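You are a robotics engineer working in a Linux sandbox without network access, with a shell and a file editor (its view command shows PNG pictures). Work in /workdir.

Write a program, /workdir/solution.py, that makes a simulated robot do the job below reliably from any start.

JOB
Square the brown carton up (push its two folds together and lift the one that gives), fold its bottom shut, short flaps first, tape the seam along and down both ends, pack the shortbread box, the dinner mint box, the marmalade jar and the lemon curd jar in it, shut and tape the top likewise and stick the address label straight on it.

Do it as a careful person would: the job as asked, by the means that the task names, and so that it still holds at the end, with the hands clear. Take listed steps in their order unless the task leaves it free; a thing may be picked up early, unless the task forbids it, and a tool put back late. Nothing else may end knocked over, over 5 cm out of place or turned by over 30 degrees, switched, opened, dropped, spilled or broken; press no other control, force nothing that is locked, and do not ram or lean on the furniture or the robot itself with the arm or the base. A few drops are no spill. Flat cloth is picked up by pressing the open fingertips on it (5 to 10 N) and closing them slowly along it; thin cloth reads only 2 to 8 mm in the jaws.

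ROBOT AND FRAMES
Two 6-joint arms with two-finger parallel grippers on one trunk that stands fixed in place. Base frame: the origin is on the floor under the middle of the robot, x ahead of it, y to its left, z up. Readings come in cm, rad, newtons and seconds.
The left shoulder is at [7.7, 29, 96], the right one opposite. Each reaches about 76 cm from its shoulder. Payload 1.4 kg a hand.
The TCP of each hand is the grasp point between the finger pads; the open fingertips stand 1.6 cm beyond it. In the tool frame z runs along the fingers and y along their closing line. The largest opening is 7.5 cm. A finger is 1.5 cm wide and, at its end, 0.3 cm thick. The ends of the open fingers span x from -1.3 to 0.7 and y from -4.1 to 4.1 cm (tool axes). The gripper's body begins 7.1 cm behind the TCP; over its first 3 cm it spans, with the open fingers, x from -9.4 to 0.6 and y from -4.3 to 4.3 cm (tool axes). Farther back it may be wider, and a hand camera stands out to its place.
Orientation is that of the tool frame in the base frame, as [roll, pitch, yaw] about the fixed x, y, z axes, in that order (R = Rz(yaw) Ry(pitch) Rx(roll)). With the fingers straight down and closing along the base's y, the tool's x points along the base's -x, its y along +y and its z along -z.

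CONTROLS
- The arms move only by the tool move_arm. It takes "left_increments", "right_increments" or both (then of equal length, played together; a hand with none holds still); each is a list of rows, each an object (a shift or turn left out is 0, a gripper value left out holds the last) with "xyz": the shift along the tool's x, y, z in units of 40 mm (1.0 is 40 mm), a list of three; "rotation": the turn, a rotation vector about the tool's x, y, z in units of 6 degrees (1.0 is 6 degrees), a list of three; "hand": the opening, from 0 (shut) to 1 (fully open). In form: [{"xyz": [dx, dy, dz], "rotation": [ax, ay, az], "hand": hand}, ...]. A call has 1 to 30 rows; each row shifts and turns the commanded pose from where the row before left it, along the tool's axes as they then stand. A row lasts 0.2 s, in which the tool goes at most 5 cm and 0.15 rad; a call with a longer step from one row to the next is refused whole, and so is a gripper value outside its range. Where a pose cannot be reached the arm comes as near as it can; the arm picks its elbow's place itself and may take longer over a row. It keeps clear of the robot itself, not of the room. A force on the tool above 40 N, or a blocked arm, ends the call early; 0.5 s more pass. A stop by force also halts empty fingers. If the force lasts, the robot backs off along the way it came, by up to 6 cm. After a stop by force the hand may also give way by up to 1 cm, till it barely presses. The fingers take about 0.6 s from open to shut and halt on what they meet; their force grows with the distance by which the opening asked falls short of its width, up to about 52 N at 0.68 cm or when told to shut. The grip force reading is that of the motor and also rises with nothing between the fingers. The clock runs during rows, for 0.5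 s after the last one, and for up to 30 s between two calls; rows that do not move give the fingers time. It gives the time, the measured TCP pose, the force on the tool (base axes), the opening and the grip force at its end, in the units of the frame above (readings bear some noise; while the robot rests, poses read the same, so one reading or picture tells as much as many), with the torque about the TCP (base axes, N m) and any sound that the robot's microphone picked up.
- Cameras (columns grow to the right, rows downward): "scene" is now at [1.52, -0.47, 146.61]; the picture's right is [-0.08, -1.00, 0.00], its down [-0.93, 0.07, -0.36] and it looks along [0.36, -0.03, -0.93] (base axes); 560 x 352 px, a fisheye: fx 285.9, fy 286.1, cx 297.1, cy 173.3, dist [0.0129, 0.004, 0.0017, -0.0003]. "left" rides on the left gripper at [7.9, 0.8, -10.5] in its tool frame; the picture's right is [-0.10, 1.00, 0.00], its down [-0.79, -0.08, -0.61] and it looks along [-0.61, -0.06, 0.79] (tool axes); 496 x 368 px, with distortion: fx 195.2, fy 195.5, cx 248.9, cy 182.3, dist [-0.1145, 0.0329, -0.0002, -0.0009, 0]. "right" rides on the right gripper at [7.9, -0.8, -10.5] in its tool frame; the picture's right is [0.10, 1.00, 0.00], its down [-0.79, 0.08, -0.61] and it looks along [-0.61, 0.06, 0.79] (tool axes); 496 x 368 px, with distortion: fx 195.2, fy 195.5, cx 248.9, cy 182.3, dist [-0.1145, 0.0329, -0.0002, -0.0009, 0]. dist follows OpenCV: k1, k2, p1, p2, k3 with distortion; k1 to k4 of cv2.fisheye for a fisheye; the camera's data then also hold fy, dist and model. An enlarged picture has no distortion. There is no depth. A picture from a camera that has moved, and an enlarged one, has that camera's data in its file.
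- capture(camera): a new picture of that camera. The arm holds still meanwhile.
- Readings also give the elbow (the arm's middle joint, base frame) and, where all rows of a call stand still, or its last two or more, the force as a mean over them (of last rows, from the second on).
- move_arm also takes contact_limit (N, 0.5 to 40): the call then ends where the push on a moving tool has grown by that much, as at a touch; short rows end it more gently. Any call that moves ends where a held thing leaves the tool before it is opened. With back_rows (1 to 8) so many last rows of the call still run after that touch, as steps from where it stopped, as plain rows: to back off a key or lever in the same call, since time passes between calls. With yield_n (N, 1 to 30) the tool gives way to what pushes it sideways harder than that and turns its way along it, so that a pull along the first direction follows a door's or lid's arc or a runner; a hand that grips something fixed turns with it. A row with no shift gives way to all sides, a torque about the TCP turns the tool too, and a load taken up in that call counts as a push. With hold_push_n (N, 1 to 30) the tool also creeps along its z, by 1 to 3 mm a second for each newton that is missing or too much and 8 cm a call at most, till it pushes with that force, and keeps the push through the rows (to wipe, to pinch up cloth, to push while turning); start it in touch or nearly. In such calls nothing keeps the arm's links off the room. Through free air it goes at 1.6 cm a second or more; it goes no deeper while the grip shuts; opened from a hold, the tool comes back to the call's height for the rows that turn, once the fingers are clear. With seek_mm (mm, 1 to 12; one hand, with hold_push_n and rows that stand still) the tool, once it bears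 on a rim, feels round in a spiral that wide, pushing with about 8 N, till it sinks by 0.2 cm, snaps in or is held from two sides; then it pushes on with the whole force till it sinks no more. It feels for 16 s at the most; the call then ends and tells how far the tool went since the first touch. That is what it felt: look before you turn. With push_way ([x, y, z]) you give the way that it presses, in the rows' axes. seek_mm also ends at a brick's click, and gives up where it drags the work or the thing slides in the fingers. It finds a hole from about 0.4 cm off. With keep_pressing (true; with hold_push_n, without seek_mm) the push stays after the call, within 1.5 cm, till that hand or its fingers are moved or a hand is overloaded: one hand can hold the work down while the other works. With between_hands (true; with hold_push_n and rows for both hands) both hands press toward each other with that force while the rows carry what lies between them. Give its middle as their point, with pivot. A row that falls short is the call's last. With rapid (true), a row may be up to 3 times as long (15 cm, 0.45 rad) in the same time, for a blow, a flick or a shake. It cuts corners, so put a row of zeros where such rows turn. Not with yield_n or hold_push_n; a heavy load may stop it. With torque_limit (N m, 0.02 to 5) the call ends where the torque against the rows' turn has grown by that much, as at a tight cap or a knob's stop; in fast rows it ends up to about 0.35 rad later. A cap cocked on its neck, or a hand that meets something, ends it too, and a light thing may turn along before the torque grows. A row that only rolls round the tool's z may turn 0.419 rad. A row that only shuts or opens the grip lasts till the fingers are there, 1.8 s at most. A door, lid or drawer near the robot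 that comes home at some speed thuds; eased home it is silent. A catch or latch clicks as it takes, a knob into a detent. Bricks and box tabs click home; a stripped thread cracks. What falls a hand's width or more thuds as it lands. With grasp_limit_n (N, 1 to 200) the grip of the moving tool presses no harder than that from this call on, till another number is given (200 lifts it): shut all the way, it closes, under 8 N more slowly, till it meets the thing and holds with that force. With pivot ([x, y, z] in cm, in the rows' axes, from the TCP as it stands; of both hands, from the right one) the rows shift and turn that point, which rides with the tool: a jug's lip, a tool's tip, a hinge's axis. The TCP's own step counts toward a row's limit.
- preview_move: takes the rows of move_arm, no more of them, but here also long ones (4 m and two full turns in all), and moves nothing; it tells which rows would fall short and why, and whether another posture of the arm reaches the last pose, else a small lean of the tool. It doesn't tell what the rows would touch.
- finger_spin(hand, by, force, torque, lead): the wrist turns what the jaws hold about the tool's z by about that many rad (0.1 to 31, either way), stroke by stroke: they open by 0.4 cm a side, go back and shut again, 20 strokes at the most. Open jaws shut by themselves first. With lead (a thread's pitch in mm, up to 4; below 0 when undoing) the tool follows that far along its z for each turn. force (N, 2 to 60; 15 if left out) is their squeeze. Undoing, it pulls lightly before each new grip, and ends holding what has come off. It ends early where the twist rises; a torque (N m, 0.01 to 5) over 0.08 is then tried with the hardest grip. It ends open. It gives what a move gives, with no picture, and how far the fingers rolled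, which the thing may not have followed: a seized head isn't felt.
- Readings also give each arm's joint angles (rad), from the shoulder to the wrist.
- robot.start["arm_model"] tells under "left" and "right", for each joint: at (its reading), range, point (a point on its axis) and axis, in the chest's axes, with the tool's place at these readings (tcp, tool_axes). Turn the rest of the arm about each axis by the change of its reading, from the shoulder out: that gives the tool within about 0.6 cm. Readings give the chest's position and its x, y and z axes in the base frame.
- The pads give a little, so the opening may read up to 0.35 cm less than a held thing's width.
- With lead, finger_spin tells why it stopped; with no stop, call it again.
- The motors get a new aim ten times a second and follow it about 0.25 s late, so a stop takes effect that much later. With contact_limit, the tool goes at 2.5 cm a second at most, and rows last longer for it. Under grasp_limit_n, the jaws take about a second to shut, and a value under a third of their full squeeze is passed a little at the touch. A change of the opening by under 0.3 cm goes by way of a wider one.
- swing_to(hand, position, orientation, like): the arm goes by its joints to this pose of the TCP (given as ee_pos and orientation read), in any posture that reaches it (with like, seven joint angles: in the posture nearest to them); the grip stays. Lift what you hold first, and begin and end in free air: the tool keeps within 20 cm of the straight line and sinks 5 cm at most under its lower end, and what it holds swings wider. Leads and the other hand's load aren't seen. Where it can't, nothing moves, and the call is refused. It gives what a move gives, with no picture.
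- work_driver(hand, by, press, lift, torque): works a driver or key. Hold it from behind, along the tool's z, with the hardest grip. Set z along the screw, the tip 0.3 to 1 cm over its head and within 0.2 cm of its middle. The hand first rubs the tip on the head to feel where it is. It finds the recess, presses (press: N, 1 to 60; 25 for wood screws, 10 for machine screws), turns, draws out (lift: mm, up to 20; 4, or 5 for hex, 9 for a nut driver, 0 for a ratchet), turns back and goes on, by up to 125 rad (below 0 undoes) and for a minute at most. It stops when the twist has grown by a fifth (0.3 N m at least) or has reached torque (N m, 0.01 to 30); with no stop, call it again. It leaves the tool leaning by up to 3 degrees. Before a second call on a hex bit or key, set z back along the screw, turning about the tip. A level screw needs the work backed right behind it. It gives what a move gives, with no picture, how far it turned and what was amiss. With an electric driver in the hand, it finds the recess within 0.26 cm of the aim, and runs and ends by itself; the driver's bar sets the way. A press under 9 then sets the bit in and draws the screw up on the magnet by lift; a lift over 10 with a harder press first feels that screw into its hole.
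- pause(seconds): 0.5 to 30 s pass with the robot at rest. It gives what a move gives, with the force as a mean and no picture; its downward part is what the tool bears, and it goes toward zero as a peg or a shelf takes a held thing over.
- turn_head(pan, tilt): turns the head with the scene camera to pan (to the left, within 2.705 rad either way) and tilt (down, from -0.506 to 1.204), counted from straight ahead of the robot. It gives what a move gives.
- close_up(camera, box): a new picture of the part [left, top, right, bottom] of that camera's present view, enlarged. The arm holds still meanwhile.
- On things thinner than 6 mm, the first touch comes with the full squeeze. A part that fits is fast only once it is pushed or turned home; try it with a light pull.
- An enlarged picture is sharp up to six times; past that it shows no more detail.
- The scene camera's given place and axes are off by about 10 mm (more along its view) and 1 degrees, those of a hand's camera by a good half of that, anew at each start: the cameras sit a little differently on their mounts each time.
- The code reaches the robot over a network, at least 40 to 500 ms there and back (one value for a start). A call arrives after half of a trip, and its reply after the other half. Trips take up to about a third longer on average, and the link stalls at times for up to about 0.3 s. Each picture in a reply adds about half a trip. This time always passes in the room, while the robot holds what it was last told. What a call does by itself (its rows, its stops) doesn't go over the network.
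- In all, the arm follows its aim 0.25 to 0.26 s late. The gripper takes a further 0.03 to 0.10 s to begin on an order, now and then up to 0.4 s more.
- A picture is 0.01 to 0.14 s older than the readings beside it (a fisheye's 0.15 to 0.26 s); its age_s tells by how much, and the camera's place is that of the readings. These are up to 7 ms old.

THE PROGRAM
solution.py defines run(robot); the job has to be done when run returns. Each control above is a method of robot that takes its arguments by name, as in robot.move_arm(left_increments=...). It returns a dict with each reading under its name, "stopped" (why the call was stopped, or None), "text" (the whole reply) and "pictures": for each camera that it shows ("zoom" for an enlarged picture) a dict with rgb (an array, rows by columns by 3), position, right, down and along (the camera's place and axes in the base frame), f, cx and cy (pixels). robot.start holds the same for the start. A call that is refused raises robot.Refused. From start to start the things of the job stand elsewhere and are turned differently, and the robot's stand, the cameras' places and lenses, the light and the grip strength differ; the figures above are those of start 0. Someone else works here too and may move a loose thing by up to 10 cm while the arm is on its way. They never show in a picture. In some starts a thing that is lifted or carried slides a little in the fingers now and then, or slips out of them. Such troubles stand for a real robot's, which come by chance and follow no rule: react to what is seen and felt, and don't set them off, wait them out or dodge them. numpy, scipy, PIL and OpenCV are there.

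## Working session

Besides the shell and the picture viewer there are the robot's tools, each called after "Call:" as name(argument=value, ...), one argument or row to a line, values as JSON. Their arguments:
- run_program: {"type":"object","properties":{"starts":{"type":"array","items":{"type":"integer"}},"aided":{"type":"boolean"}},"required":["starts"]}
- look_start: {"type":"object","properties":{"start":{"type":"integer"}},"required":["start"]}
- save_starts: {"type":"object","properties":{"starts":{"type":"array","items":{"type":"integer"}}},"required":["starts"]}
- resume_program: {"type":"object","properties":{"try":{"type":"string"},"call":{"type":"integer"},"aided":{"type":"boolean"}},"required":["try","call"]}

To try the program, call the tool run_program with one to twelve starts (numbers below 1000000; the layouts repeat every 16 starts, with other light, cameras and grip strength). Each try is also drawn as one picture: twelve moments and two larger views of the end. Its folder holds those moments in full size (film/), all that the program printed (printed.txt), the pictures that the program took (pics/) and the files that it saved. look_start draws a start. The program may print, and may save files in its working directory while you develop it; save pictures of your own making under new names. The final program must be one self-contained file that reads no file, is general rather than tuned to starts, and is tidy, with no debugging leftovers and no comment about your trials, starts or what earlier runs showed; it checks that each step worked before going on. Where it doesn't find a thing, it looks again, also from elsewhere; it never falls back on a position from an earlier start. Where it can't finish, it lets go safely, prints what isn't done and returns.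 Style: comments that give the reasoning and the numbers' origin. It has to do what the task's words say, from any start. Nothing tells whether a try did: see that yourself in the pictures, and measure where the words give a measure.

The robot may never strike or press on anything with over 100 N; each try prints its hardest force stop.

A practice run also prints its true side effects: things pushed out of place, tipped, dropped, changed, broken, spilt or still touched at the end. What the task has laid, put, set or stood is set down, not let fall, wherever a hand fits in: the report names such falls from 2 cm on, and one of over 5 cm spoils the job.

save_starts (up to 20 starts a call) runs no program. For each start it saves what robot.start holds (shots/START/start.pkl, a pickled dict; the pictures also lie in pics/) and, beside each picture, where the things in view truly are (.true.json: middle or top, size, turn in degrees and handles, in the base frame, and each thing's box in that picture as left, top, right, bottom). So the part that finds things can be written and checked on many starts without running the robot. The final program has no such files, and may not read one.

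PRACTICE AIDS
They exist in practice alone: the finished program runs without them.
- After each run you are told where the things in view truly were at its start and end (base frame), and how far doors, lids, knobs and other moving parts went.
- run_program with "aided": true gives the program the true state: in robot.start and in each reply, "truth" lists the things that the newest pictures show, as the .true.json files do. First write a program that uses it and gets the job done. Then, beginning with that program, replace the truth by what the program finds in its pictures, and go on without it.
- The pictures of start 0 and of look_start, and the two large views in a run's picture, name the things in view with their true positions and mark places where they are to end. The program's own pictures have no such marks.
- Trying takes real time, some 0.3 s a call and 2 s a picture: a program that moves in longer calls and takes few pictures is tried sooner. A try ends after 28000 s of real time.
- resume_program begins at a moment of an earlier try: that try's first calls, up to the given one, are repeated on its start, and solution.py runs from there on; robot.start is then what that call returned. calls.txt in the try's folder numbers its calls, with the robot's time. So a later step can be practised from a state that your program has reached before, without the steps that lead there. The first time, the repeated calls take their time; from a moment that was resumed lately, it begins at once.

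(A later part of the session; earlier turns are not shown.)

```bash
cd /workdir; cat s3/g_3pack.py s3/g_4label.py s3/dev.py
```

```text
    # ------------------------------------------------------------ the goods

    def pinches(self, name, packing):
        """Ways to pinch a thing where it stands, the best first, as (score, hand, posture). For
        packing the hand has to stand as it will in the carton: tilted by 6 on a box, by 40 on a jar."""
        mid, axes, size = self.room.blocks[name]
        jar, found = abs(size[0] - size[1]) < 0.1, []
        gauge = self.room.gauge(['box'] if self.c.angle < 10 else [], [name])
        for hand in [self.packer] if packing else SIDE:
            if jar:
                outward = azimuth(mid - V(6, 30 * SIDE[hand], 0))
                ways = [(heading(outward + a), tilt, 0, 0, abs(a) / 300 + abs(tilt - 40) / 200)
                        for a in range(-120, 121, 15) for tilt in ((40,) if packing else (0, 20, 40, 50, 58))]
            elif packing:
                ways = [(s * axes[:, 0], 6, lean, size[0] / 2 - 2.4, abs(lean) / 30)
                        for s in (1, -1) for lean in (0, 6, -6)]
            else:
                ways = [(rot(Z, skew) @ axes[:, 0] * s, tilt, lean, along, (abs(lean) + abs(skew) + 2 * abs(along)) / 30)
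                        for s in (1, -1) for tilt in (0, 15, 30, 42, 49) for along in (0, -1.5, -3, 2)
                        for lean, skew in [(0, 0)] + [k * V(*a) for k in (1, -1) for a in ((7, 0), (10, 10), (10, 18), (12, 27))]]
            for way, tilt, lean, along, cost in ways:
                R = rot(way, lean) @ camera_out(way, tilt)
                tip = V(*mid[:2], TABLE + (3.6 if jar else 1.2 + abs(lean) / 30)) + way * along
                p = tip - R @ TIP + jar * way * TIP[2] * sin(tilt)
                q, slack = solve(hand, p, R)
                above, slack_above = solve(hand, p + Z * 7, R)
                spare = min(slack.min(), slack_above.min())
                if spare > 0.035:
                    clear = min(gauge(spheres(hand, k, 7.5)).min() for k in (q, above))
                    if clear > 0.4:
                        found.append((min(clear, 0.9) + 3 * min(spare, 0.25) - cost - 0.3 * (hand == 'right'), hand, q))
        return sorted(found, key=lambda f: -f[0])

    def pick(self, name, choose):
        """Pinch a thing as choose() says, by hand and posture, and lift it. Returns the hand."""
        b, size = self.b, GOODS[name]
        self.see(name)
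        for _ in range(4):
            hand, q = choose()
            mid, axes = self.poses[name]
            self.rest([OTHER[hand]])
            b.travel({hand: offset(hand, q, Z * 7)}, 7.5)
            # It may have been moved while the arm was on its way.
            support, seen, turned = self.eye.below(name, mid, axes, hand)
            note('  below', support, seen - mid, azimuth(turned[:, 0]) - azimuth(axes[:, 0]))
            if support > 0.55 and norm((seen - mid)[:2]) < 1.7 and turned[:, 0] @ axes[:, 0] > cos(10):
                break
            self.rest()
            self.see(name)
            if norm(self.poses[name][0] - mid) < 0.6 and self.poses[name][1][:, 0] @ axes[:, 0] > cos(5):
                b.travel({hand: offset(hand, q, Z * 7)}, 7.5)
                seen = seen if support > 0.55 else mid
                break
        else:
            raise Failed(f'the {name} does not stay put')
        # Part of what the hand's camera sees as an offset is the hand's unknown lean.
        aside = 0.6 * (seen - mid) * (1, 1, 0)
        q = offset(hand, q, aside)
        b.move({hand: [offset(hand, q, Z * z) for z in (5, 2.5, 0)]}, speed=9)
        b.grip(hand, 0, grasp_limit_n=25)
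        note('pinch', name, hand, b.gap(hand), b.point(hand) - mid)
        if not size[1] - 0.8 < b.gap(hand) < size[1] + 1.6 and not DRY:
            b.grip(hand, 7.5)
            b.shift({hand: Z * 7})
            raise Failed(f'the {name} is not in the hand')
        self.hold(hand, name, mid + aside, axes)
        b.move({hand: [pressing(hand, offset(hand, q, Z * z), Z * GOODS_WEIGHT, ZERO) for z in (0, 3.5, 7)]}, speed=12)
        return hand

    def set_down(self, hand, q, height, opening):
        """Lower what the hand holds from `height` to the posture q, let go and rise again."""
        b, name = self.b, self.holds[hand][0]
        way = [offset(hand, q, Z * z) for z in np.linspace(height, 0, int(height / 3) + 2)]
        b.travel({hand: pressing(hand, way[0], Z * GOODS_WEIGHT, ZERO)})
        b.move({hand: [pressing(hand, k, Z * GOODS_WEIGHT, ZERO) for k in way[1:-1]]}, speed=12)
        b.move({hand: [offset(hand, q, -Z * 0.3)]}, speed=5)
        short = b.pose(hand)[0][2] - tool_pose(hand, q)[0][2]
        note('set', short, b.gap(hand), state(b)[:50])
        if short > 2.2 or b.gap(hand) < 1 and not DRY:
            b.move({hand: way[::-1]}, speed=12)
            raise Failed(f'the {name} could not be set down')
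        self.poses[name] = self.held(hand)
        self.release(hand, min(7.5, b.gap(hand) + opening))
        b.move({hand: way[-2::-1]}, speed=14)

    def stand(self, hand, mid, axes):
        name, at, held = self.holds[hand]
        self.set_down(hand, reach(hand, mid, axes @ held.T, at), 7, 3)
        self.place(name, mid, axes)

    def bring(self, name, free={}):
        """Stand a thing where it can be taken for packing, clear of the blocks in `free` too."""
        plan = []

        def choose():
            places, kinds, options = self.free_places(name, free), set(), []
            for score, hand, q in self.pinches(name, False):
                kind = (hand, *np.round(tool_pose(hand, q)[1][:, 2] * 1.6))
                if kind not in kinds and len(kinds) < 9:
                    kinds.add(kind)
                    rating, *place = self.best_place(name, hand, q, places)
                    options.append((rating + 2 * score, hand, q, place))
            options = [o for o in options if o[3]]
            if not options:
                raise Failed(f'the {name} cannot be stood anywhere better')
            score, hand, q, plan[:] = max(options, key=first)
            note('place', name, hand, score, self.room.blocks[name][0], plan[0])
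            return hand, q

        self.stand(self.pick(name, choose), *plan)

    def free_places(self, name, free):
        """Free places on the table for a thing, the best first, as (score, middle, turn)."""
        mid, axes, size = self.room.blocks[name]
        others = Room()
        others.blocks = {**self.room.blocks, **free}
        gauge, eye, options = others.gauge(ignore=['table', name]), self.eye, []
        for x in np.arange(max(eye.front + 4, 24), 62, 3):
            for y in np.arange(eye.side + 98, -20, -2.5):
                for turn in (0, 30, -30, 60, -60, 90, -90):
                    there, T = V(x, y, mid[2]), rot(Z, turn)
                    body = outline(there, T @ axes, size)
                    clear = min(gauge(body).min(), body[:, 0].min() - eye.front, eye.side + 102 - body[:, 1].max())
                    if clear > 2.2:
                        options.append((min(clear, 5) - 0.06 * norm(there[:2] - V(38, 25)) - abs(turn) / 150, there, T))
        return sorted(options, key=lambda o: -o[0])

    def best_place(self, name, hand, q, places):
        """For a thing pinched at posture q: a score, and its middle and axes at the best of the places."""
        mid, axes, size = was = self.room.blocks[name]
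        p, R = tool_pose(hand, q)
        gauge, best = self.room.gauge(ignore=[name]), (-99,)
        for score, there, T in places:
            if score < best[0]:
                break
            q, slack = solve(hand, there + T @ (p - mid), T @ R)
            if slack.min() > 0.12 and gauge(spheres(hand, q, 7.5)).min() > 0.2:
                self.room.blocks[name] = block = (there, T @ axes, size)
                score -= 0 if self.pinches(name, True) else 4
                if score > best[0]:
                    best = (score, *block[:2])
        self.room.blocks[name] = was
        return best

    def slot(self, name, hand):
        """Where a thing's middle goes in the carton, and the hand's axes there. With its camera the hand
        is 20 cm long, so it only fits in lengthwise; it leans so that the fingers' roots clear the side wall."""
        c, (u, w), size = self.c, SLOTS[name], GOODS[name]
        R = rot(c.u, math.copysign(8, -w)) @ camera_out(-SIDE[hand] * c.u, 40 if 'jar' in name else 6)
        return c.at(u * SIDE[hand], w, CARD + 0.3 + size[2] / 2 - HEIGHT), R

    def pack(self, name):
        b = self.b

        def choose():
            for _ in range(3):
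                ways = self.pinches(name, True)
                if ways:
                    return ways[0][1:]
                self.bring(name)
                self.rest()
                self.see(name)
            raise Failed(f'the {name} cannot be taken')

        self.see_carton()
        hand = self.pick(name, choose)
        q = reach(hand, *self.slot(name, hand), self.holds[hand][1])
        note('pack', name, hand, whois(b, hand, q, GOODS[name][1] + 1), whois(b, hand, offset(hand, q, Z * 10), GOODS[name][1]))
        told_inside(self, hand, q, name)
        self.set_down(hand, q, 20.5, 1.2)
        self.room.drop(name)
        told_packed(self, name, hand)
        self.rest([hand])

    def choose_packer(self):
        """The left hand packs if it reaches into the carton well enough, else the right one."""
        def spare(hand):
            poses = [(*self.slot(name, hand), 0 if 'jar' in name else 3) for name in SLOTS]
            return min(solve(hand, p - SIDE[hand] * self.c.u * along, R)[1].min() for p, R, along in poses)
        self.packer = 'left' if spare('left') > min(0.0, spare('right')) else 'right'
        note('packer', self.packer, spare('left'), spare('right'))

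    def make_room(self):
        """Stand aside the goods that are behind the carton or too near its left fold."""
        c = self.c
        fold = c.mid + c.u * LENGTH / 2 - c.across * WIDTH / 2
        zone = Room()
        zone.blocks = {'fold': (V(*(fold + c.u * 2.5)[:2], TABLE), c.axes, V(8, 20, 18)),
                       'behind': (V(50, fold[1] - 50, TABLE), I3, V(100, 100, 20))}
        for name in sorted(GOODS, key=lambda n: self.room.blocks[n][0][0]):
            if zone.gauge()(outline(*self.room.blocks[name])).min() < 0:
                self.bring(name, zone.blocks)
        self.rest()

    # ------------------------------------------------------------ the label

    def label_grip(self):
        """The room (cm) that the right hand has to pinch the label's overhang, its tilt, and how it is
        turned from there: as level and as straight on as the things in front of the feeder allow."""
        mid, way = self.poses['label'][0], self.poses['label'][1][:, 0]
        gauge, options = self.room.gauge(ignore=['label']), []
        for tilt, skew, side in product((68, 58, 48), (0, 15, -15, 30, -30, 45, -45), (90, -90)):
            turn = rot(Z, side) @ rot(Y, skew)
            R, spare = camera_out(way, tilt) @ turn, 2.5
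            for back in (0, 4):
                q, slack = solve('right', mid - way * LABEL_PINCH - R @ (TIP + Z * back), R)
                spare = min(spare, 15 * slack.min(), gauge(spheres('right', q, 4.5)).min())
            if min(solve('right', *self.laying_pose(turn, slope))[1].min() for slope in (58, 10)) > 0.05:
                options.append((spare + (tilt - 68) / 30 - abs(skew) / 40, spare, tilt, turn))
        return max(options, key=first, default=(-9, -9, 0, I3))[1:]

    def held_end(self, slope):
        """Where the fingertips hold the label when its free end is at its place on the near half of the top."""
        c = self.c
        return c.at(LABEL[0] / 2, LABEL_PLACE, 0.7) + (Z * sin(slope) - c.u * cos(slope)) * (2 * LABEL_PINCH + 1.5)

    def laying_pose(self, turn, slope, shift=ZERO, lean=I3):
        R = lean @ camera_out(self.c.u, 44) @ turn
        return self.held_end(slope) + shift - R @ TIP, R

    def clear_feeder(self):
        """The carton is higher than the feeder. If it leaves the hand no room there, slide it aside."""
        was, room, options = self.c, self.label_grip()[0], []
        if room < 0.9:
            for c in self.spots(was, was.mid[:2], work_turn)[:160:3]:
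                self.place_carton(c)
                options.append((min(self.label_grip()[0], 1.3), c))
            self.place_carton(was)
            good = max([k for k, _ in options] + [room])
            if good > room + 0.4:
                self.bring_carton(lambda: [c for k, c in options if k > good - 0.2], 0)
                self.rest()

    def take_label(self):
        """Pinch the label, peel it off its feeder and hold it 3 cm over its place. Returns how the hand is turned."""
        b = self.b
        self.see('label')
        self.clear_feeder()
        spare, tilt, turn = self.label_grip()
        note('label grip', spare, tilt, np.degrees(rvec(turn)))
        mid, axes = self.poses['label']
        way = axes[:, 0]
        R = camera_out(way, tilt) @ turn
        q = reach('right', mid - way * LABEL_PINCH, R, TIP)
        b.travel({'right': offset('right', q, -R[:, 2] * 4)}, 4.5)
        support, seen, _ = self.eye.label(mid, axes, 'right')
        lag = tool_pose('right', b.told['right'])[0] - b.pose('right')[0]
        note('label below', support, seen - mid, lag)
        expect(support > 0.4 and norm(seen - mid) < 3.5, 'the label is not before the fingers')
        q = offset('right', q, seen - mid + lag + way * 0.3)
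        b.move({'right': [offset('right', q, -R[:, 2] * k) for k in (4, 2, 0)]}, speed=5)
        b.grip('right', 0, grasp_limit_n=200)
        b.move({'right': [offset('right', q, Z * z - way * z / 3) for z in (2, 5, 9, 13)]}, speed=8)
        b.load['right'] = carried(np.array([(0, 0, z, 3.5) for z in (4, 9)]), ZERO, turn.T @ rot(Z, 90))
        try:
            b.travel({'right': reach('right', *self.laying_pose(turn, 58, Z * 3))})
        finally:
            b.load['right'] = None
        expect(self.see_held_label(58)[0] > 0.4, 'the label is not in the hand')
        return turn

    def see_held_label(self, slope):
        along = self.c.u * cos(slope) - Z * sin(slope)
        guess = self.held_end(slope) + Z * 3 + along * LABEL_PINCH
        found = self.eye.label(guess, frame(cross(along, cross(Z, along)), along))
        note('label held', found[0], found[1] - guess, math.degrees(math.asin(-found[2][2, 0])), azimuth(found[2][:, 1]) - 90 - azimuth(self.c.u))
        return found

    def stick_label(self):
        """Set the label's free end down first, then lower the held end along its arc. The left hand
        presses it on, so that it leaves the right one's finger, and dabs it down all along."""
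        self.see_carton()
        turn = self.attempt(self.take_label)
        b, c = self.b, self.c
        slope, shift, lean = 58, ZERO, I3
        for _ in range(2):
            support, mid, axes = self.see_held_label(slope)
            if support > 0.5:
                shift = shift + self.held_end(slope) + Z * 3 - (mid - axes[:, 0] * LABEL_PINCH)
                lean = rmat(cross(axes[:, 1], cross(Z, c.u))) @ lean
                slope = np.clip(math.degrees(math.asin(-axes[2, 0])), 45, 70)
            b.move({'right': [reach('right', *self.laying_pose(turn, slope, shift + Z * 3, lean))]}, speed=6)
        b.move({'right': [reach('right', *self.laying_pose(turn, a, shift, lean)) for a in np.linspace(slope, 10, 5)]}, speed=5)

        def dab(u):
            q = fit_pose('left', c.at(u, LABEL_PLACE, 0.7), TIP, camera_out(-c.u, 40), weight=np.array([8 * c.u, c.w, 3 * Z]))[0]
            return [offset('left', q, Z * 2.2), q, pressing('left', q, -Z * 7)]

        b.travel({'left': offset('left', dab(3.5)[0], Z * 2)}, 4)
        b.move({'left': dab(3.5)}, speed=6)
        b.grip('right', 1.2)
        b.move({'right': [offset('right', b.told['right'], by) for by in (-c.u * 2.5, Z * 4 - c.u * 7)]}, speed=5)
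        self.rest(['right'])
        b.move({'left': dab(3.5)[1::-1] + [q for u in (1, -1.5, -4.3, 4.8) for d in [dab(u)] for q in d + d[::-1]]}, speed=8)
        self.rest()
        c = self.see_carton()
        support, mid, axes = self.eye.label(c.at(0, LABEL_PLACE, 0.7), c.axes)
        note('label end', support, (mid - c.at()) @ np.column_stack([c.u, c.w, Z]), azimuth(axes[:, 0]) - azimuth(c.u), b.robot.now.get('address label'))
        expect(support > 0.4 and axes[:, 0] @ c.u > cos(8), 'the label is not seen straight on the carton')


# ---------------------------------------------------------------- dev only
import pickle, builtins, glob, time, os, json
np.set_printoptions(precision=1,suppress=True,linewidth=220,legacy='1.25')
_LOG=None; DRY=bool(os.environ.get('DRY'))
def note(*a):
    global _LOG
    if _LOG is None: _LOG=open('log.txt','w')
    builtins.print(*[round(x,2) if isinstance(x,float) else x for x in a],file=_LOG,flush=True)
class Count:
    def __init__(s,r): s._r=r; s.calls=0; s.start=r.start; s.Refused=r.Refused; s.truth={t['name']:t for t in r.start.get('truth',[])}; s.now=dict(s.truth); s.shots=[]
    def __getattr__(s,k):
        if k.startswith('_'): raise AttributeError(k)
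        f=getattr(s._r,k)
        def g(**a):
            s.calls+=1; r=f(**a)
            if 'truth' in r: s.now={t['name']:t for t in r['truth']}; s.truth.update(s.now)
            if r.get('stopped'): note('STOP',s.calls,r['stopped'][:110])
            if k=='move_arm' and max(norm(r[h+'_force']) for h in SIDE)>27: note('  force',s.calls,[V(*r[h+'_force']).round() for h in SIDE])
            if r.get('heard'): note('  heard',s.calls,r['heard'])
            for l in r.get('text','').split('\n'):
                if 'short by' in l or 'out of reach' in l: note('  !!',s.calls,l[:250])
            return r
        return g
def _dump(o): return {k:(('obj',type(x).__name__,_dump(x)) if type(x).__module__==__name__ and not isinstance(x,Count) and k!='b' else _plain(x)) for k,x in o.__dict__.items() if k not in('robot','b','room','eye','masks')}
def _plain(x): return x
def _load(o,d):
    for k,x in d.items():
        if isinstance(x,tuple) and len(x)==3 and isinstance(x[0],str) and x[0]=='obj': v=globals()[x[1]].__new__(globals()[x[1]]); _load(v,x[2]); x=v
        o.__dict__[k]=x
def save(j,name):
    r=j.b.robot; pickle.dump((r.calls,r.truth,r.now,_dump(j),_dump(j.b),_dump(j.eye),j.room.blocks),open(f'ck_{name}.pkl','wb')); note('== ckpt',name,'call',r.calls,'t',j.b.last['time'])
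def restore(robot,run,name):
    n,tr,now,dj,db,de,bl=pickle.load(open(glob.glob(f'/workdir/runs/{run}*/ck_{name}.pkl')[0],'rb'))
    r=Count(robot); r.calls=n; r.truth=tr; r.now=now
    if os.environ.get('DRY'): robot.st=dict(db['last'])
    r.start=db['last']; Eye.mount=lambda s,h:None; j=Job(r); _load(j,dj); _load(j.b,db); _load(j.eye,de); j.room.blocks=bl; return j
def state(b):
    t=b.robot.now; g=lambda k:t.get('brown carton '+k,{}).get('now',np.nan); c=t.get('brown carton',{})
    return f"| C{c.get('centre')} y{c.get('yaw')} t{c.get('tilt')} wall {g('left wall'):.0f} bot "+' '.join(f"{g(k+' bottom flap'):.0f}" for k in('left','right','front','back'))+' top '+' '.join(f"{g(k+' top flap'):.0f}" for k in('left','right','front','back'))
def whois(b,h,q,gap,**k):
    s=spheres(h,q,gap,b.load[h]); best=[]
    for n in b.room.blocks:
        if n.startswith(tuple(k.get('ignore',()))): continue
        r=Room(); r.blocks={n:b.room.blocks[n]}; d=r.gauge(k.get('touch',()))(s); best.append((round(d.min(),1),n,int(d.argmin())))
    o=OTHER[h]; t=spheres(o,k.get('other',b.joints(o)),b.gap(o),b.load[o]); d=norm(s[:,None,:3]-t[:,:3],axis=2)-t[:,3]-s[:,3:]
    best.append((round(d.min(),1),'arm',int(np.unravel_index(d.argmin(),d.shape)[0])))
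    return sorted(best,key=lambda x:x[0])[:2]
def dproject(c,P):
    d=np.atleast_2d(P)-c['position']; x,y,z=d@c['right'],d@c['down'],d@c['along']; k=c.get('dist')
    r=np.hypot(x,y)+1e-12; t=np.arctan2(r,z); s=t*(1+k[0]*t**2+k[1]*t**4+k[2]*t**6+k[3]*t**8)/r
    return np.column_stack([c['cx']+c['f']*x*s,c['cy']+c['fy']*y*s])[0]
if DRY:
    def expect(ok,why):
        if not ok: note('  (dry)',why)
    def pressing(h,q,*a,**k): return q
def flat_truth(T):
    w=T['brown carton inside']; n=-heading(w['yaw']+90); u=cross(n,Z); return Carton(V(*w['top'][:2],TABLE+.68)-4.5*n-8.5*u,u,n,2.)
def carton_truth(T,g):
    nm={'left':'brown carton left wall','right':'brown carton right wall','A':'brown carton','B':'brown carton back wall'}
    P={k:V(*T[n]['centre']) for k,n in nm.items() if n in T}
    a=T.get(nm['left'],T.get(nm['right'],{})).get('now',180-T.get(nm['B'],{}).get('now',90))
    def make(v): return g.turned(rot(Z,v[2]),g.mid+V(v[0],v[1],v[3])).but(angle=a if not g.taped else 90.)
    def f(v):
        c=make(v); W=[c.wall(k)[0]+c.out(k)*.17 for k in PANELS]
        return np.concatenate([min((w-p for w in (W[:2] if k in SIDE else W[2:])),key=norm) for k,p in P.items()]+[v*.003])
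    r=least_squares(f,np.zeros(4)); c=make(r.x); end='top' if g.taped else 'bottom'; c.flaps=dict(c.flaps)
    for k in PANELS:
        h=c.flap(k,0)[0]; cand=[t for n,t in T.items() if end+' flap' in n and norm(V(*t['pivot'])-h)<3]
        if cand: c.flaps[k]=cand[0]['now']
    return c,len(P),np.abs(r.fun).max()
def gun_truth(T,R0):
    t=T.get('red tape gun')
    if t is None or 'handles' not in t: return None
    c=V(*t['centre']); hd=V(*t['handles'][0])-c
    def f(v):
        R=rmat(v)@R0; e=heading(t['yaw']); hz=np.abs(R[2])@V(30.7,12.5,5.8)
        return np.r_[(R@V(-9.34,-1.7,0)-hd)/.05,(np.degrees(np.arccos(np.clip(R[2,2],-1,1)))-t['tilt'])/.3,cross(e,R[:,0])[2]/(.005*np.hypot(*R[:2,0])+1e-3),(hz-np.diff(t['foot_top_z']))/.1,v*.1]
    r=least_squares(f,np.zeros(3)); R=rmat(r.x)@R0
    return c-R@GUN_MIDDLE,R,np.abs(r.fun).max()

def keep(e,tag,shot):
    r=e.b.robot
    if not DRY: pickle.dump((shot.pic,r.now,{k:v for k,v in e.b.last.items() if k not in('pictures','truth')},e.room.blocks),open(f'shot_{r.calls:03d}_{tag}.pkl','wb'))
def told_carton(j,found):
    q,c=found; s=f'  see#{j.b.robot.calls} {q:.2f} {c.mid} {azimuth(c.u):.0f} n{c.n[2]:.0f} a{c.angle:.0f} {[round(x) for x in c.flaps.values()]}'
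    try:
        t=carton_truth(j.b.robot.now,c); s+=f' | err {c.mid-t[0].mid} {azimuth(c.u)-azimuth(t[0].u):.0f} a{t[0].angle:.0f} {[round(x) for x in t[0].flaps.values()]} res {t[2]:.1f}'
    except Exception: pass
    note(s)
TRUE={'gun':'red tape gun','label':'address label'}
def told_thing(j,name,found):
    q,o,R=found; t=j.b.robot.now.get(TRUE.get(name,name)); m=o+R@GUN_MIDDLE if name=='gun' else o
    e=m-V(*t['centre']) if t else None
    if q<.7 or e is None or norm(e)>.5: note('  thing',j.b.robot.calls,name,q,m,e,t and (t['yaw'],t.get('tilt')))
def told_gun(j,found):
    q,o,R=found; was=j.held('right'); t=None if DRY else gun_truth(j.b.robot.now,R)
    note('   gun',q,'moved',o-was[0],np.degrees(rvec(R@was[1].T)).round(),'err',t and o-t[0])
def told_roll(j,key,look):
    c=j.c; note('roll',j.b.robot.calls,np.array(key[:3]),(j.held('right')[0]-c.at())@np.column_stack([c.u,c.w,Z]))
def told_packed(j,name,hand):
    if DRY:
        c=j.c; j.packed=getattr(j,'packed',{}); j.packed[name]=(j.slot(name,hand)[0],c.axes,GOODS[name]); return
    j.b.robot.capture(camera=hand); t=j.b.robot.now.get(name); c=j.c
    note('packed',name,t and ((V(*t['centre'])-c.at())@np.column_stack([c.u,c.w,Z]),t.get('tilt')))
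def told_inside(j,hand,q,name):
    if getattr(j,'packed',None):
        r=Room(); r.blocks=j.packed; d=r.gauge()(spheres(hand,q,GOODS[name][1]+1.2)); note('inside',name,d.min(),d.argmin())
```

```bash
cd /workdir; cat s3/e_1see.py s3/e_2eye.py s3/e_3dry.py
```

```text
# ---------------------------------------------------------------- seeing
# Everything is found in one way: a model of the thing is laid over the picture and moved till
# its outline lies on the edges of its colour.

# Colours go by a = ln(red / green), b = ln(green / blue) and brightness v, with the robot's own
# dark grey as (0, 0, 1). The table has a, b = (-0.18, -0.16), card (0.22, 0.37), the tape roll
# (0.5, 0.86), the gold lid (0.26, 0.7), the red things (0.85 or more, 0.1) and mints (-0.4, 0.3).
COLOURS = {
    'blue': lambda a, b, v: (a + b < -0.16) & (b < 0.02),
    'card': lambda a, b, v: (a + b > 0.33) & (b > 0.18) & (a < b + 0.15),
    'gold': lambda a, b, v: (b > 0.5) & (a > 0.08) & (a < 0.42),
    'roll': lambda a, b, v: (a + b > 0.76) & (b > 0.43),
    'red': lambda a, b, v: (a - b > 0.3) & (a > 0.35),
    'green': lambda a, b, v: (b - a > 0.17) & (a < -0.05) & (b > 0.03),
    'white': lambda a, b, v: (abs(a + b - 0.08) < 0.2) & (abs(a - b) < 0.2) & (v > 1.7),
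    'silver': lambda a, b, v: (abs(a + b - 0.08) < 0.2) & (abs(a - b) < 0.2) & (v > 1.3),
    'black': lambda a, b, v: (abs(a + b) < 0.17) & (v < 1.45),
    'dark': lambda a, b, v: (abs(a + b - 0.05) < 0.24) & (v < 2),
    'other': lambda a, b, v: (a + b > -0.16) | (b > 0.02),
}


class Shot:
    """A picture, with its camera's place put right by `fix` (a turn and a shift in the camera's axes)."""

    def __init__(self, pic, fix=(I3, ZERO)):
        self.pic, axes = pic, np.column_stack([pic['right'], pic['down'], pic['along']])
        self.at, self.axes = pic['position'] + axes @ fix[1], axes @ fix[0]
        self.f = pic['f']
        self.rgb = cv2.GaussianBlur(np.float32(pic['rgb']), (0, 0), 0.8 if 'dist' in pic else 1.3)
        self.masks = {}

    def balance(self, grey):
        self.grey, log = grey, np.log((self.rgb + 2) / (grey + 2))
        self.abv = (log[..., 0] - log[..., 1], log[..., 1] - log[..., 2], self.rgb.mean(2) / grey.mean())
        return self

    def mask(self, colour):
        if colour not in self.masks:
            self.masks[colour] = cv2.GaussianBlur(np.float32(COLOURS[colour](*self.abv)), (0, 0), 0.7)
        return self.masks[colour]

    def flat(self, points):
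        d = (points - self.at) @ self.axes
        return d[..., :2] / np.maximum(d[..., 2:], 0.5)

    def pixels(self, points):
        pic, xy = self.pic, self.flat(points)
        r = norm(xy, axis=-1, keepdims=True) + 1e-9
        if pic.get('model') == 'fisheye':
            t = np.arctan(r)
            xy = xy * t / r * np.polyval(np.r_[pic['dist'][::-1], 1], t * t)
        elif 'dist' in pic:
            xy = xy * np.polyval(np.r_[pic['dist'][1::-1], 1], np.minimum(r * r, 3))
        return xy * (self.f, pic.get('fy', self.f)) + (pic['cx'], pic['cy'])

    def inside(self, uv, margin=3):
        return np.all((uv > margin) & (uv < V(*self.rgb.shape[1::-1]) - 1 - margin), axis=-1)

    def read(self, image, uv):
        uv = np.float32(uv if uv.ndim == 3 else uv[None])
        return cv2.remap(image, uv, None, cv2.INTER_LINEAR)

    def colours(self, points):
        uv = self.pixels(points.reshape(-1, 3))
        return self.read(self.rgb, uv[self.inside(uv)])[0]

    def bluest(self, points):
        """The table's colour: that of the bluest eighth of these points."""
        rgb = self.colours(points)
        blueness = (rgb[:, 2] + 10) / (rgb[:, 0] + 10)
        return np.median(rgb[blueness >= np.quantile(blueness, 7 / 8)], 0)

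    def share(self, colour, points):
        """How much of these points has a colour."""
        return float(self.read(self.mask(colour), self.pixels(points)).mean())

    def silhouette(self, pieces):
        drawn = np.zeros(self.rgb.shape[:2], np.uint8)
        for p in pieces:
            cv2.fillConvexPoly(drawn, cv2.convexHull(np.int32(self.pixels(p).clip(-3e3, 3e3).round())), 1)
        return drawn

    def hidden(self, points, balls=None, blocks=()):
        """Which points lie behind spheres or blocks."""
        rays = points - self.at
        far = norm(rays, axis=1, keepdims=True)
        rays, covered = rays / far, np.zeros(len(points), bool)
        if balls is not None:
            d = balls[:, :3] - self.at
            along = rays @ d.T
            covered |= np.any((along > 0) & (along < far + balls[:, 3])
                              & (np.sum(d * d, 1) - along ** 2 < balls[:, 3] ** 2), axis=1)
        for mid, axes, size in blocks:
            t = (np.array([-size, size])[:, None] / 2 + (mid - self.at) @ axes) / (rays @ axes + 1e-9)
            enter, leave = t.min(0).max(1), t.max(0).min(1)
            covered |= (enter < leave) & (enter > 0) & (enter < far[:, 0] - 0.5)
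        return covered


class Outline:
    """Points along the outline of a model: a list of convex pieces, each (colour, corners)."""

    def __init__(self, shot, pieces, cover):
        self.shot, all_corners = shot, np.vstack([p for _, p in pieces])
        step, first, rows = max(4.0, np.ptp(shot.pixels(all_corners), axis=0).max().clip(0, 600) / 60), 0, []
        for k, (colour, p) in enumerate(pieces):
            hull = cv2.convexHull(np.float32(shot.flat(p)), returnPoints=False).ravel()
            ring = np.r_[hull, hull[0]]
            run = np.r_[0, np.cumsum(norm(np.diff(shot.pixels(p[ring]), axis=0), axis=1).clip(1e-6, 900))]
            for s in np.interp(np.arange(step / 2, run[-1], step), run, np.arange(len(ring))):
                rows.append((first + ring[int(s)], first + ring[int(s) + 1], s % 1, k))
            first += len(p)
        i, j, self.t, piece = np.array(rows).reshape(-1, 4).T
        self.i, self.j, self.colour = i.astype(int), j.astype(int), np.array([c for c, _ in pieces])[piece.astype(int)]
        points = self.points(pieces)
        self.uv = shot.pixels(points)
        ahead = shot.pixels(points + 0.01 * (all_corners[self.j] - all_corners[self.i])) - self.uv
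        self.normal = ahead[:, ::-1] * (1, -1) / (norm(ahead, axis=1, keepdims=True) + 1e-9)
        self.scale = ((points - shot.at) @ shot.axes[:, 2] if 'dist' not in shot.pic
                      else norm(points - shot.at, axis=1)) / shot.f  # cm per pixel
        # Where pieces of one colour overlap there is no edge to see.
        keep = shot.inside(self.uv) & ~cover(points)
        for colour in set(self.colour):
            mine = [p for c, p in pieces if c == colour]
            if len(mine) > 1:
                drawn = shot.silhouette(mine)
                for out in (2.5, 6):
                    keep &= (self.colour != colour) | (shot.read(drawn, self.uv + self.normal * out)[0] == 0)
        for name in ('i', 'j', 't', 'colour', 'uv', 'normal', 'scale'):
            setattr(self, name, getattr(self, name)[keep])

    def points(self, pieces):
        p = np.vstack([p for _, p in pieces])
        return p[self.i] + (p[self.j] - p[self.i]) * self.t[:, None]

    def edges(self, reach):
        """How far out (cm) each point's colour ends, within `reach`; nan where it does not."""
        shot, n = self.shot, int(np.clip(reach / self.scale.mean(), 2, 60)) + 3
        steps = np.arange(-n, n + 1.0)
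        uv = self.uv[:, None] + self.normal[:, None] * steps[:, None]
        rgb, mine = shot.read(shot.rgb, uv), np.zeros(uv.shape[:2])
        for colour in set(self.colour):
            mine[self.colour == colour] = shot.read(shot.mask(colour), uv)[self.colour == colour]
        slope = norm(rgb[:, 2:] - rgb[:, :-2], axis=2)[:, 2:-2]
        ends = mine[:, :-6] * (1 - mine[:, 6:]) * shot.inside(uv[:, 3:-3])
        k = np.argmax(ends * np.sqrt(slope) * (1 - 0.4 * abs(steps[3:-3]) / n), axis=1).clip(1, 2 * n - 7)
        row = np.arange(len(k))
        before, peak, after = (slope[row, k + d] for d in (-1, 0, 1))
        fine = np.clip((after - before) / (2 * np.maximum(2 * peak - before - after, 1e-3)), -0.7, 0.7)
        return np.where(ends[row, k] > 0.4, (steps[3:-3][k] + fine) * self.scale, np.nan)


def fit(shot, model, spread, cover, reaches=(1.8, 1.0, 0.5, 0.4)):
    """The numbers v, each near zero within its spread, that lay model(v) best on the picture; the
    share of its visible outline that then lies on an edge; and that outline's length in cm."""
    v = np.zeros(len(spread))
    for reach in reaches + (None,):
        rim = Outline(shot, model(v), cover)
        if len(rim.t) < 8:
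            return v, 0.0, 0.0
        off = rim.edges(reach or 0.5)
        found = ~np.isnan(off)
        length = np.sum(np.minimum(norm(np.diff(rim.uv, axis=0), axis=1), 10) * rim.scale[1:])
        if reach is None:
            return v, np.mean(np.abs(np.nan_to_num(off, nan=9)) < 0.3), length

        def misfit(v):
            return (np.sum((shot.pixels(rim.points(model(v))) - rim.uv) * rim.normal, 1) * rim.scale - off)[found]

        d, step = misfit(v), np.zeros(len(v))
        slopes = np.column_stack([(misfit(v + k * 0.01) - d) / 0.01 for k in np.diag(spread)])
        # Stray edges count for less and less. The whole outline counts as 30 readings, good to 0.1 cm.
        for width in reach * V(1, 0.5, 0.35, 0.25, 0.25, 0.25):
            weighted = slopes.T * (3000 / len(off) / (1 + ((d + slopes @ step) / width) ** 2))
            step = -np.linalg.solve(weighted @ slopes + np.eye(len(v)), weighted @ d + v / spread)
        v = v + step * spread


def scan(shot, pieces, middle, far, turns, cover, step=1.0):
    """The shift (within `far`) and turn about `middle` that best lay a model's outline on the picture."""
    rim = Outline(shot, pieces, cover)
    if len(rim.t) < 8:
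        return ZERO, 0.0
    some = slice(None, None, len(rim.t) // 90 + 1)
    points, colours = rim.points(pieces)[some] - middle, rim.colour[some]
    out = rim.normal[some] @ shot.axes[:, :2].T * step * 0.7
    grid = np.arange(-far, far + 0.01, step)
    shifts, best = np.array([(x, y, 0) for x in grid for y in grid if math.hypot(x, y) <= far + step / 2]), (-1,)
    for turn in turns:
        inner, outer = (shot.pixels((points + s * out) @ rot(Z, turn).T + middle + shifts[:, None]) for s in (-1, 1))
        score = sum((shot.read(shot.mask(c), inner) * (1 - shot.read(shot.mask(c), outer)))[:, colours == c].sum(1)
                    for c in set(colours)) / len(points) - 0.002 * norm(shifts, axis=1) - 0.0003 * abs(turn)
        if score.max() > best[0]:
            best = (score.max(), shifts[score.argmax()], turn)
    return best[1:]


def ring(middle, radius, *heights):
    return np.array([middle + heading(a) * radius + Z * z for z in heights for a in range(0, 360, 10)])


def placed(pieces, origin, R):
    return [(colour, origin + p @ R.T) for colour, p in pieces]


DECK = (V(4.05, 0, 88.5), I3, V(23.2, 83, 0))  # the top of the robot's own trunk
TABLE_SIZE = V(69.5, 99.8, 3)
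OPEN_FINGER = np.array([(x, 3.75 + y, z) for x, z, ys in ((0.5, 1.6, (0.2, 0.25)), (-1.2, 1.6, (0.2, 0.25)),
                                                          (0.5, -7, (0.5, 2.7)), (-8.1, -7, (0.5, 2.7))) for y in ys])
JAR = ('other', np.vstack([ring(ZERO, 2.58, -2.5, 1), ring(ZERO, 2.48, 2.7)]))
HUB = V(-10.55, 5.8, 0)
HANDLE = np.vstack([corners(V(-23, 3.25, 0), I3, V(12.4, 1.65, 2.5) + 0.6 * k) for k in I3])
# For each thing: the pieces of its model, the first of which is searched for; the height of its
# origin; and the turns to try.
LOOKS = {
    'gun': ([('red', ring(HUB, 3.88, 2.45)), ('roll', ring(HUB, 5.4, -2.4, 2.4)), ('red', HANDLE)], GUN_Z, range(-180, 180, 8)),
    'label': ([('white', corners(ZERO, I3, V(*LABEL, 0)))], LABEL_Z, range(-56, 57, 8)),
    'shortbread box': ([('red', corners(ZERO, I3, GOODS['shortbread box']))], TABLE + 1.8, range(-90, 90, 10)),
    'dinner mint box': ([('green', corners(ZERO, I3, GOODS['dinner mint box']))], TABLE + 1.5, range(-90, 90, 10)),
    'marmalade jar': ([('gold', ring(ZERO, 2.48, 2.7, 2.2)), JAR], TABLE + 3, [0]),
    'lemon curd jar': ([JAR, ('silver', ring(ZERO, 2.48, 2.7))], TABLE + 3, [0]),
}
# From the side, the tape shows on its way from the roll to the roller.
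TAPING_GUN = [('red', ring(HUB, 3.88, 2.7)), ('red', HANDLE),
              ('roll', np.vstack([ring(HUB, 5.4, -2.15, 2.6), ring(ZERO, 1.2, -2.15, 2.6)]))]


def first(pair):
    return pair[0]


class Eye:
    """Finds things. Each finding begins with how well it was seen, from 0 to 1. The head stays
    where `calibrate` turns it."""

    def __init__(self, arms):
        self.b, self.room = arms, arms.room
        self.fix, self.view = (I3, ZERO), None
        self.mounts = {hand: self.mount(hand) for hand in SIDE}

    def mount(self, hand):
        """How far a hand's camera sits from its given place, by the open fingers in its first picture."""
        (p, R), shot = self.b.pose(hand), Shot(self.b.robot.start['pictures'][hand])
        on_fingers = np.array([(0, side * y, z) for side in (1, -1) for y in (4.4, 4.8, 5.2) for z in (-3, -4, -5)])
        shot.balance(np.median(shot.colours(p + on_fingers @ R.T), 0))
        fingers = [('dark', OPEN_FINGER), ('dark', OPEN_FINGER * (1, -1, 1))]
        v, support, _ = fit(shot, lambda v: placed(fingers, p - shot.axes @ v, R), V(0.3, 0.3, 0.7),
                            lambda points: (points - p) @ R[:, 2] < -4, (1.2, 1, 0.7, 0.5, 0.3, 0.2))
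        return I3, v * (support > 0.5)

    def overview(self):
        shot = Shot(self.b.robot.capture(camera='scene')['pictures']['scene'], self.fix)
        keep(self, 'all', shot)
        deck = np.array([(x, y, DECK[0][2]) for x in (7, 9, 11, 13) for y in range(-18, 19, 3)])
        self.view = shot.balance(self.view.grey if self.view else np.median(shot.colours(deck), 0))
        return self.view

    def close_up(self, at, size):
        """An enlarged picture, `size` cm across, round a point."""
        view = self.view
        half = size / 2 / norm(at - view.at) * view.f
        mid = np.clip(view.pixels(at), half, V(*view.rgb.shape[1::-1]) - half)
        box = [int(k) for k in np.r_[mid - half, mid + half]]
        shot = Shot(self.b.robot.close_up(camera='scene', box=box)['pictures']['zoom'], self.fix)
        keep(self, 'zoom', shot)
        return shot.balance(view.grey)

    def from_hand(self, hand):
        """A hand camera's picture, its colours set by the table in it."""
        shot = Shot(self.b.robot.capture(camera=hand)['pictures'][hand], self.mounts[hand])
        keep(self, 'hand', shot)
        return shot.balance(shot.bluest(self.table_points(TABLE, 2)) * self.view.grey / self.blue)

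    def table_points(self, z, step):
        """A grid over the table, up to the leaflet."""
        x, y = np.meshgrid(self.front + np.arange(0, 50, step), self.side + np.arange(0, 100, step))
        return np.dstack([x, y, np.full(x.shape, z)])

    def cover(self, shot, *but):
        """A test for points that the robot hides, or any thing whose name does not begin as in `but`."""
        balls = np.vstack([spheres(h, self.b.joints(h), self.b.gap(h)) for h in SIDE]) + (0, 0, 0, 0.6)
        balls = balls[norm(balls[:, :3] - shot.at, axis=1) > balls[:, 3] + 3]
        blocks = [k for name, k in self.room.blocks.items() if not name.startswith(but + ('table', 'wall', 'deck'))]
        deck = (DECK[0] - Z, I3, DECK[2] + V(1.4, 1.4, 1))
        return lambda p: shot.hidden(p, balls, blocks) | (p[:, 2] < 83) & shot.hidden(p, blocks=[deck])

    def calibrate(self):
        """Find the table, and put the head camera's place right by the outlines of table and trunk."""
        self.b.robot.turn_head(pan=-0.15, tilt=1.1)
        self.fix, self.view = (I3, ZERO), None
        shot = self.overview()
        cover, mid = self.cover(shot), V(57, -16, TABLE - 1.5)
        mid += scan(shot, [('blue', corners(mid, I3, TABLE_SIZE))], mid, 24, [0], cover, 2.0)[0]

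        def model(v):
            pieces = [('black', corners(*DECK)), ('blue', corners(mid + V(v[6], v[7], 0), I3, TABLE_SIZE))]
            return [(colour, (p - shot.at - shot.axes @ v[:3]) @ rmat(shot.axes @ v[3:6]) + shot.at) for colour, p in pieces]

        v, support, _ = fit(shot, model, V(1, 1, 1.5, 0.017, 0.017, 0.017, 5, 5), cover, (4, 3, 2, 1.2, 0.8, 0.5, 0.4))
        note('calibrated', v[:3], np.degrees(v[3:6]), mid[:2] + v[6:], support)
        expect(support > 0.5, 'the table was not found')
        self.fix = (rmat(v[3:6]), v[:3])
        self.view = Shot(shot.pic, self.fix).balance(shot.grey)
        self.front, self.side, _ = corner = mid + V(v[6], v[7], 0) - TABLE_SIZE / 2
        self.blue = self.view.bluest(self.table_points(TABLE, 2))
        self.furnish(corner)

    def furnish(self, corner):
        """The table stands in a corner, with a leaflet along its back and a counter on its left."""
        for name, at, size in (('table', (30, 50, -2), (60, 102, 10)), ('wall', (20, -7.5, 29), (110, 10, 100)),
                               ('wall left', (45, 120.5, 29), (34, 36, 60)), ('wall back', (53.7, 58.5, 24), (8, 100, 60))):
            self.room.put(name, corner + at, I3, size)

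    def spots(self, shot, colour, z, width, name):
        """The six likeliest places over the table for a patch of a colour at height z."""
        grid = self.table_points(z, 0.5)
        seen = shot.read(shot.mask(colour), shot.pixels(grid))
        seen[seen > 0] *= ~self.cover(shot, name)(grid[seen > 0])
        score = cv2.GaussianBlur(seen, (0, 0), width / 2) - cv2.GaussianBlur(seen, (0, 0), width * 1.5)
        for _ in range(6):
            spot = grid[np.unravel_index(score.argmax(), score.shape)]
            score[norm(grid - spot, axis=2) < width] = -1
            yield spot

    def settle(self, shot, name, origin, R, far, turns=None, rise=0.01):
        """Fit a thing that stands on the table within `far` of a guess. Returns its origin and axes too."""
        (pieces, _, all_turns), cover = LOOKS[name], self.cover(shot, name)
        mark = origin + R @ pieces[0][1].mean(0)
        shift, turn = scan(shot, placed(pieces, origin, R), mark, far,
                           turns if turns and len(all_turns) > 1 else all_turns, cover)
        origin, R = mark + shift + rot(Z, turn) @ (origin - mark), rot(Z, turn) @ R
        spread = V(3, 3, rise, 15 if len(all_turns) > 1 else 0.01)
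        v, support, length = fit(shot, lambda v: placed(pieces, origin + v[:3], rot(Z, v[3]) @ R), spread, cover, (1.2, 0.7, 0.4))
        return support * min(1, length / 15), origin + v[:3], rot(Z, v[3]) @ R

    def find(self, name, shot):
        """Search a picture of the table for a thing."""
        pieces, z, _ = LOOKS[name]
        colour, patch = pieces[0]
        mark = patch.mean(0)
        return max((self.settle(shot, name, spot - mark, I3, 3)
                    for spot in self.spots(shot, colour, z + mark[2], np.ptp(patch[:, 1]), name)), key=first)

    def confirm(self, name, origin, R):
        """Fit a thing in an enlarged picture of where it is thought to be."""
        middle = np.vstack([p for _, p in placed(LOOKS[name][0], origin, R)]).mean(0)
        return self.settle(self.close_up(middle, 42 if name == 'gun' else 30), name, origin, R, 2, [-8, 0, 8])

    def below(self, name, origin, R, hand):
        """The same from a hand that hovers over it."""
        return self.settle(self.from_hand(hand), name, origin, R, 2.5, [-10, 0, 10], 1.0)

    def loose(self, shot, pieces, origin, R, pivot, spread, *but):
        """Fit a thing that may be shifted any way from a guess, and turned about a point."""
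        def pose(v):
            return pivot + v[:3] + rmat(v[3:]) @ (origin - pivot), rmat(v[3:]) @ R

        v, support, length = fit(shot, lambda v: placed(pieces, *pose(v)), np.repeat(spread, 3), self.cover(shot, *but),
                                 (3, 2.2, 1.5, 1, 0.7, 0.5, 0.4))
        return (support * min(1, length / (14 * len(pieces))), *pose(v))

    def held_gun(self, roller, R):
        """The fingers are within a centimetre and 5 degrees of where they read, which settles what
        the picture leaves open."""
        shot = self.close_up(roller + R @ GUN_MIDDLE, 44)
        # Seen at a slant, the roll's face is as pale as card.
        carton = shot.silhouette(corners(mid, axes, size + 1) for k, (mid, axes, size) in self.room.blocks.items()
                                 if k.startswith('box'))
        shot.masks['roll'] = np.maximum(shot.mask('roll'), shot.mask('card') * (1 - carton))
        return self.loose(shot, LOOKS['gun'][0] if R[2, 2] > 0.7 else TAPING_GUN, roller, R, roller + R @ GUN_GRIP, (0.6, 0.06))

    def label(self, origin, R, hand=None):
        """The label near a guess, from a hand or from the head."""
        shot = self.from_hand(hand) if hand else self.close_up(origin, 32)
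        return self.loose(shot, LOOKS['label'][0], origin, R, origin, (1.2, 0.15), 'label', 'box')

    def tape(self, c):
        """The share of the seam, and of the top of the left end, that has the tape's colour."""
        shot = self.close_up(c.at(), 44)
        return [shot.share('roll', np.array([c.at(u, w, z) for u, z in run for w in (-1, 1)]))
                for run in ([(u, 0.7) for u in range(-11, 12)], [(LENGTH / 2 + CARD, -z) for z in (0.5, 1, 1.5, 2)])]

    def flat_carton(self):
        """It lies with its creases roughly along x, so a search from there finds it."""
        return self.carton([Carton(next(self.spots(self.overview(), 'card', TABLE + 1, 27, 'box')), Y, -X, 2.0)])

    def fit_carton(self, shot, c, far, turns):
        hides = self.cover(shot, 'box', *GOODS)

        def cover(p):
            # The floor, seen in front of the table, has the colour of card.
            rays = p - shot.at
            return hides(p) | (shot.at[0] + rays[:, 0] / rays[:, 2] * (TABLE - shot.at[2]) < self.front - 1)

        def varied(c, v):
            angle, mid = 90.0 if c.taped else max(2, c.angle + v[3]), c.mid + V(v[0], v[1], v[4])
            if abs(c.n[2]) < 0.5:
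                mid[2] = TABLE + CARD + WIDTH / 2 * sin(angle) + v[4]
            return c.turned(rot(Z, v[2]), mid).but(angle=angle, **{k: c.flaps[k] + d for k, d in zip(PANELS, v[5:])})

        def pieces(c):
            return [('card', corners(*block)) for block in c.blocks().values()]

        # A flap that was never folded stands within 3 degrees of its wall.
        c = varied(c.but(**{k: 0.0 for k, a in c.flaps.items() if abs(a) < 12}), np.zeros(9))
        shift, turn = scan(shot, pieces(c), c.mid, far, turns, cover, 1.0 if far < 5 else 1.5)
        c = c.turned(rot(Z, turn), c.mid + shift)
        spread = np.r_[3, 3, 10, 15 if c.angle > 10 else 1, 0.15, [{0: 3, 90: 0.5}.get(c.flaps[k], 8) for k in PANELS]]
        v, support, length = fit(shot, lambda v: pieces(varied(c, v)), spread, cover, (2.5, 1.8, 1.2, 0.8, 0.5, 0.4))
        return support * min(1, length / 50), varied(c, v)

    def carton(self, guesses):
        """The best fitting of some guesses at the carton, each moved by up to 14 cm. The first is the likeliest."""
        def best(shot, guesses, far, turns):
            found = [self.fit_carton(shot, c, far, turns) for c in guesses]
            return max([(found[0][0] + 0.04, found[0][1])] + found[1:], key=first)

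        found = best(self.close_up(guesses[0].mid, 58), guesses, 4, range(-12, 13, 6))
        if found[0] < 0.72:
            guess = best(self.overview(), guesses, 14, range(-42, 43, 7))[1]
            found = max(found, best(self.close_up(guess.mid, 58), [guess], 2, [0]), key=first)
        return found

if DRY:
  class Eye(Eye):
    def __init__(s,b): s.b=b; s.room=b.room; s.view=None
    def overview(s): return None
    def calibrate(s):
        t=s.b.robot.truth; d=t.get('microwave timer dial',t.get('microwave power dial')); s.o=o=V(d['centre'][0]-58,d['centre'][1]-46.6,0); s.front=30+o[0]; s.side=-59+o[1]; s.furnish(V(s.front,s.side,TABLE-3))
    def flat_carton(s): return 1,flat_truth(s.b.robot.truth)
    def find(s,name,shot):
        t=s.b.robot.truth.get(TRUE.get(name,name)) or {'centre':s.o+V(51.4,-41.6,76.9),'yaw':10}; R=rot(Z,t['yaw']+90*(name=='label'))
        return 1,V(*t['centre'])-(name=='gun')*R@GUN_MIDDLE,R
    def confirm(s,name,o,R): return 1,o,R
    def below(s,name,o,R,h): return 1,o,R
    def held_gun(s,o,R): return 1,o,R
    def label(s,o,R,h=None): return 1,o,R
    def tape(s,c): return [1,1]
    def carton(s,g): return 1,g[0]
```

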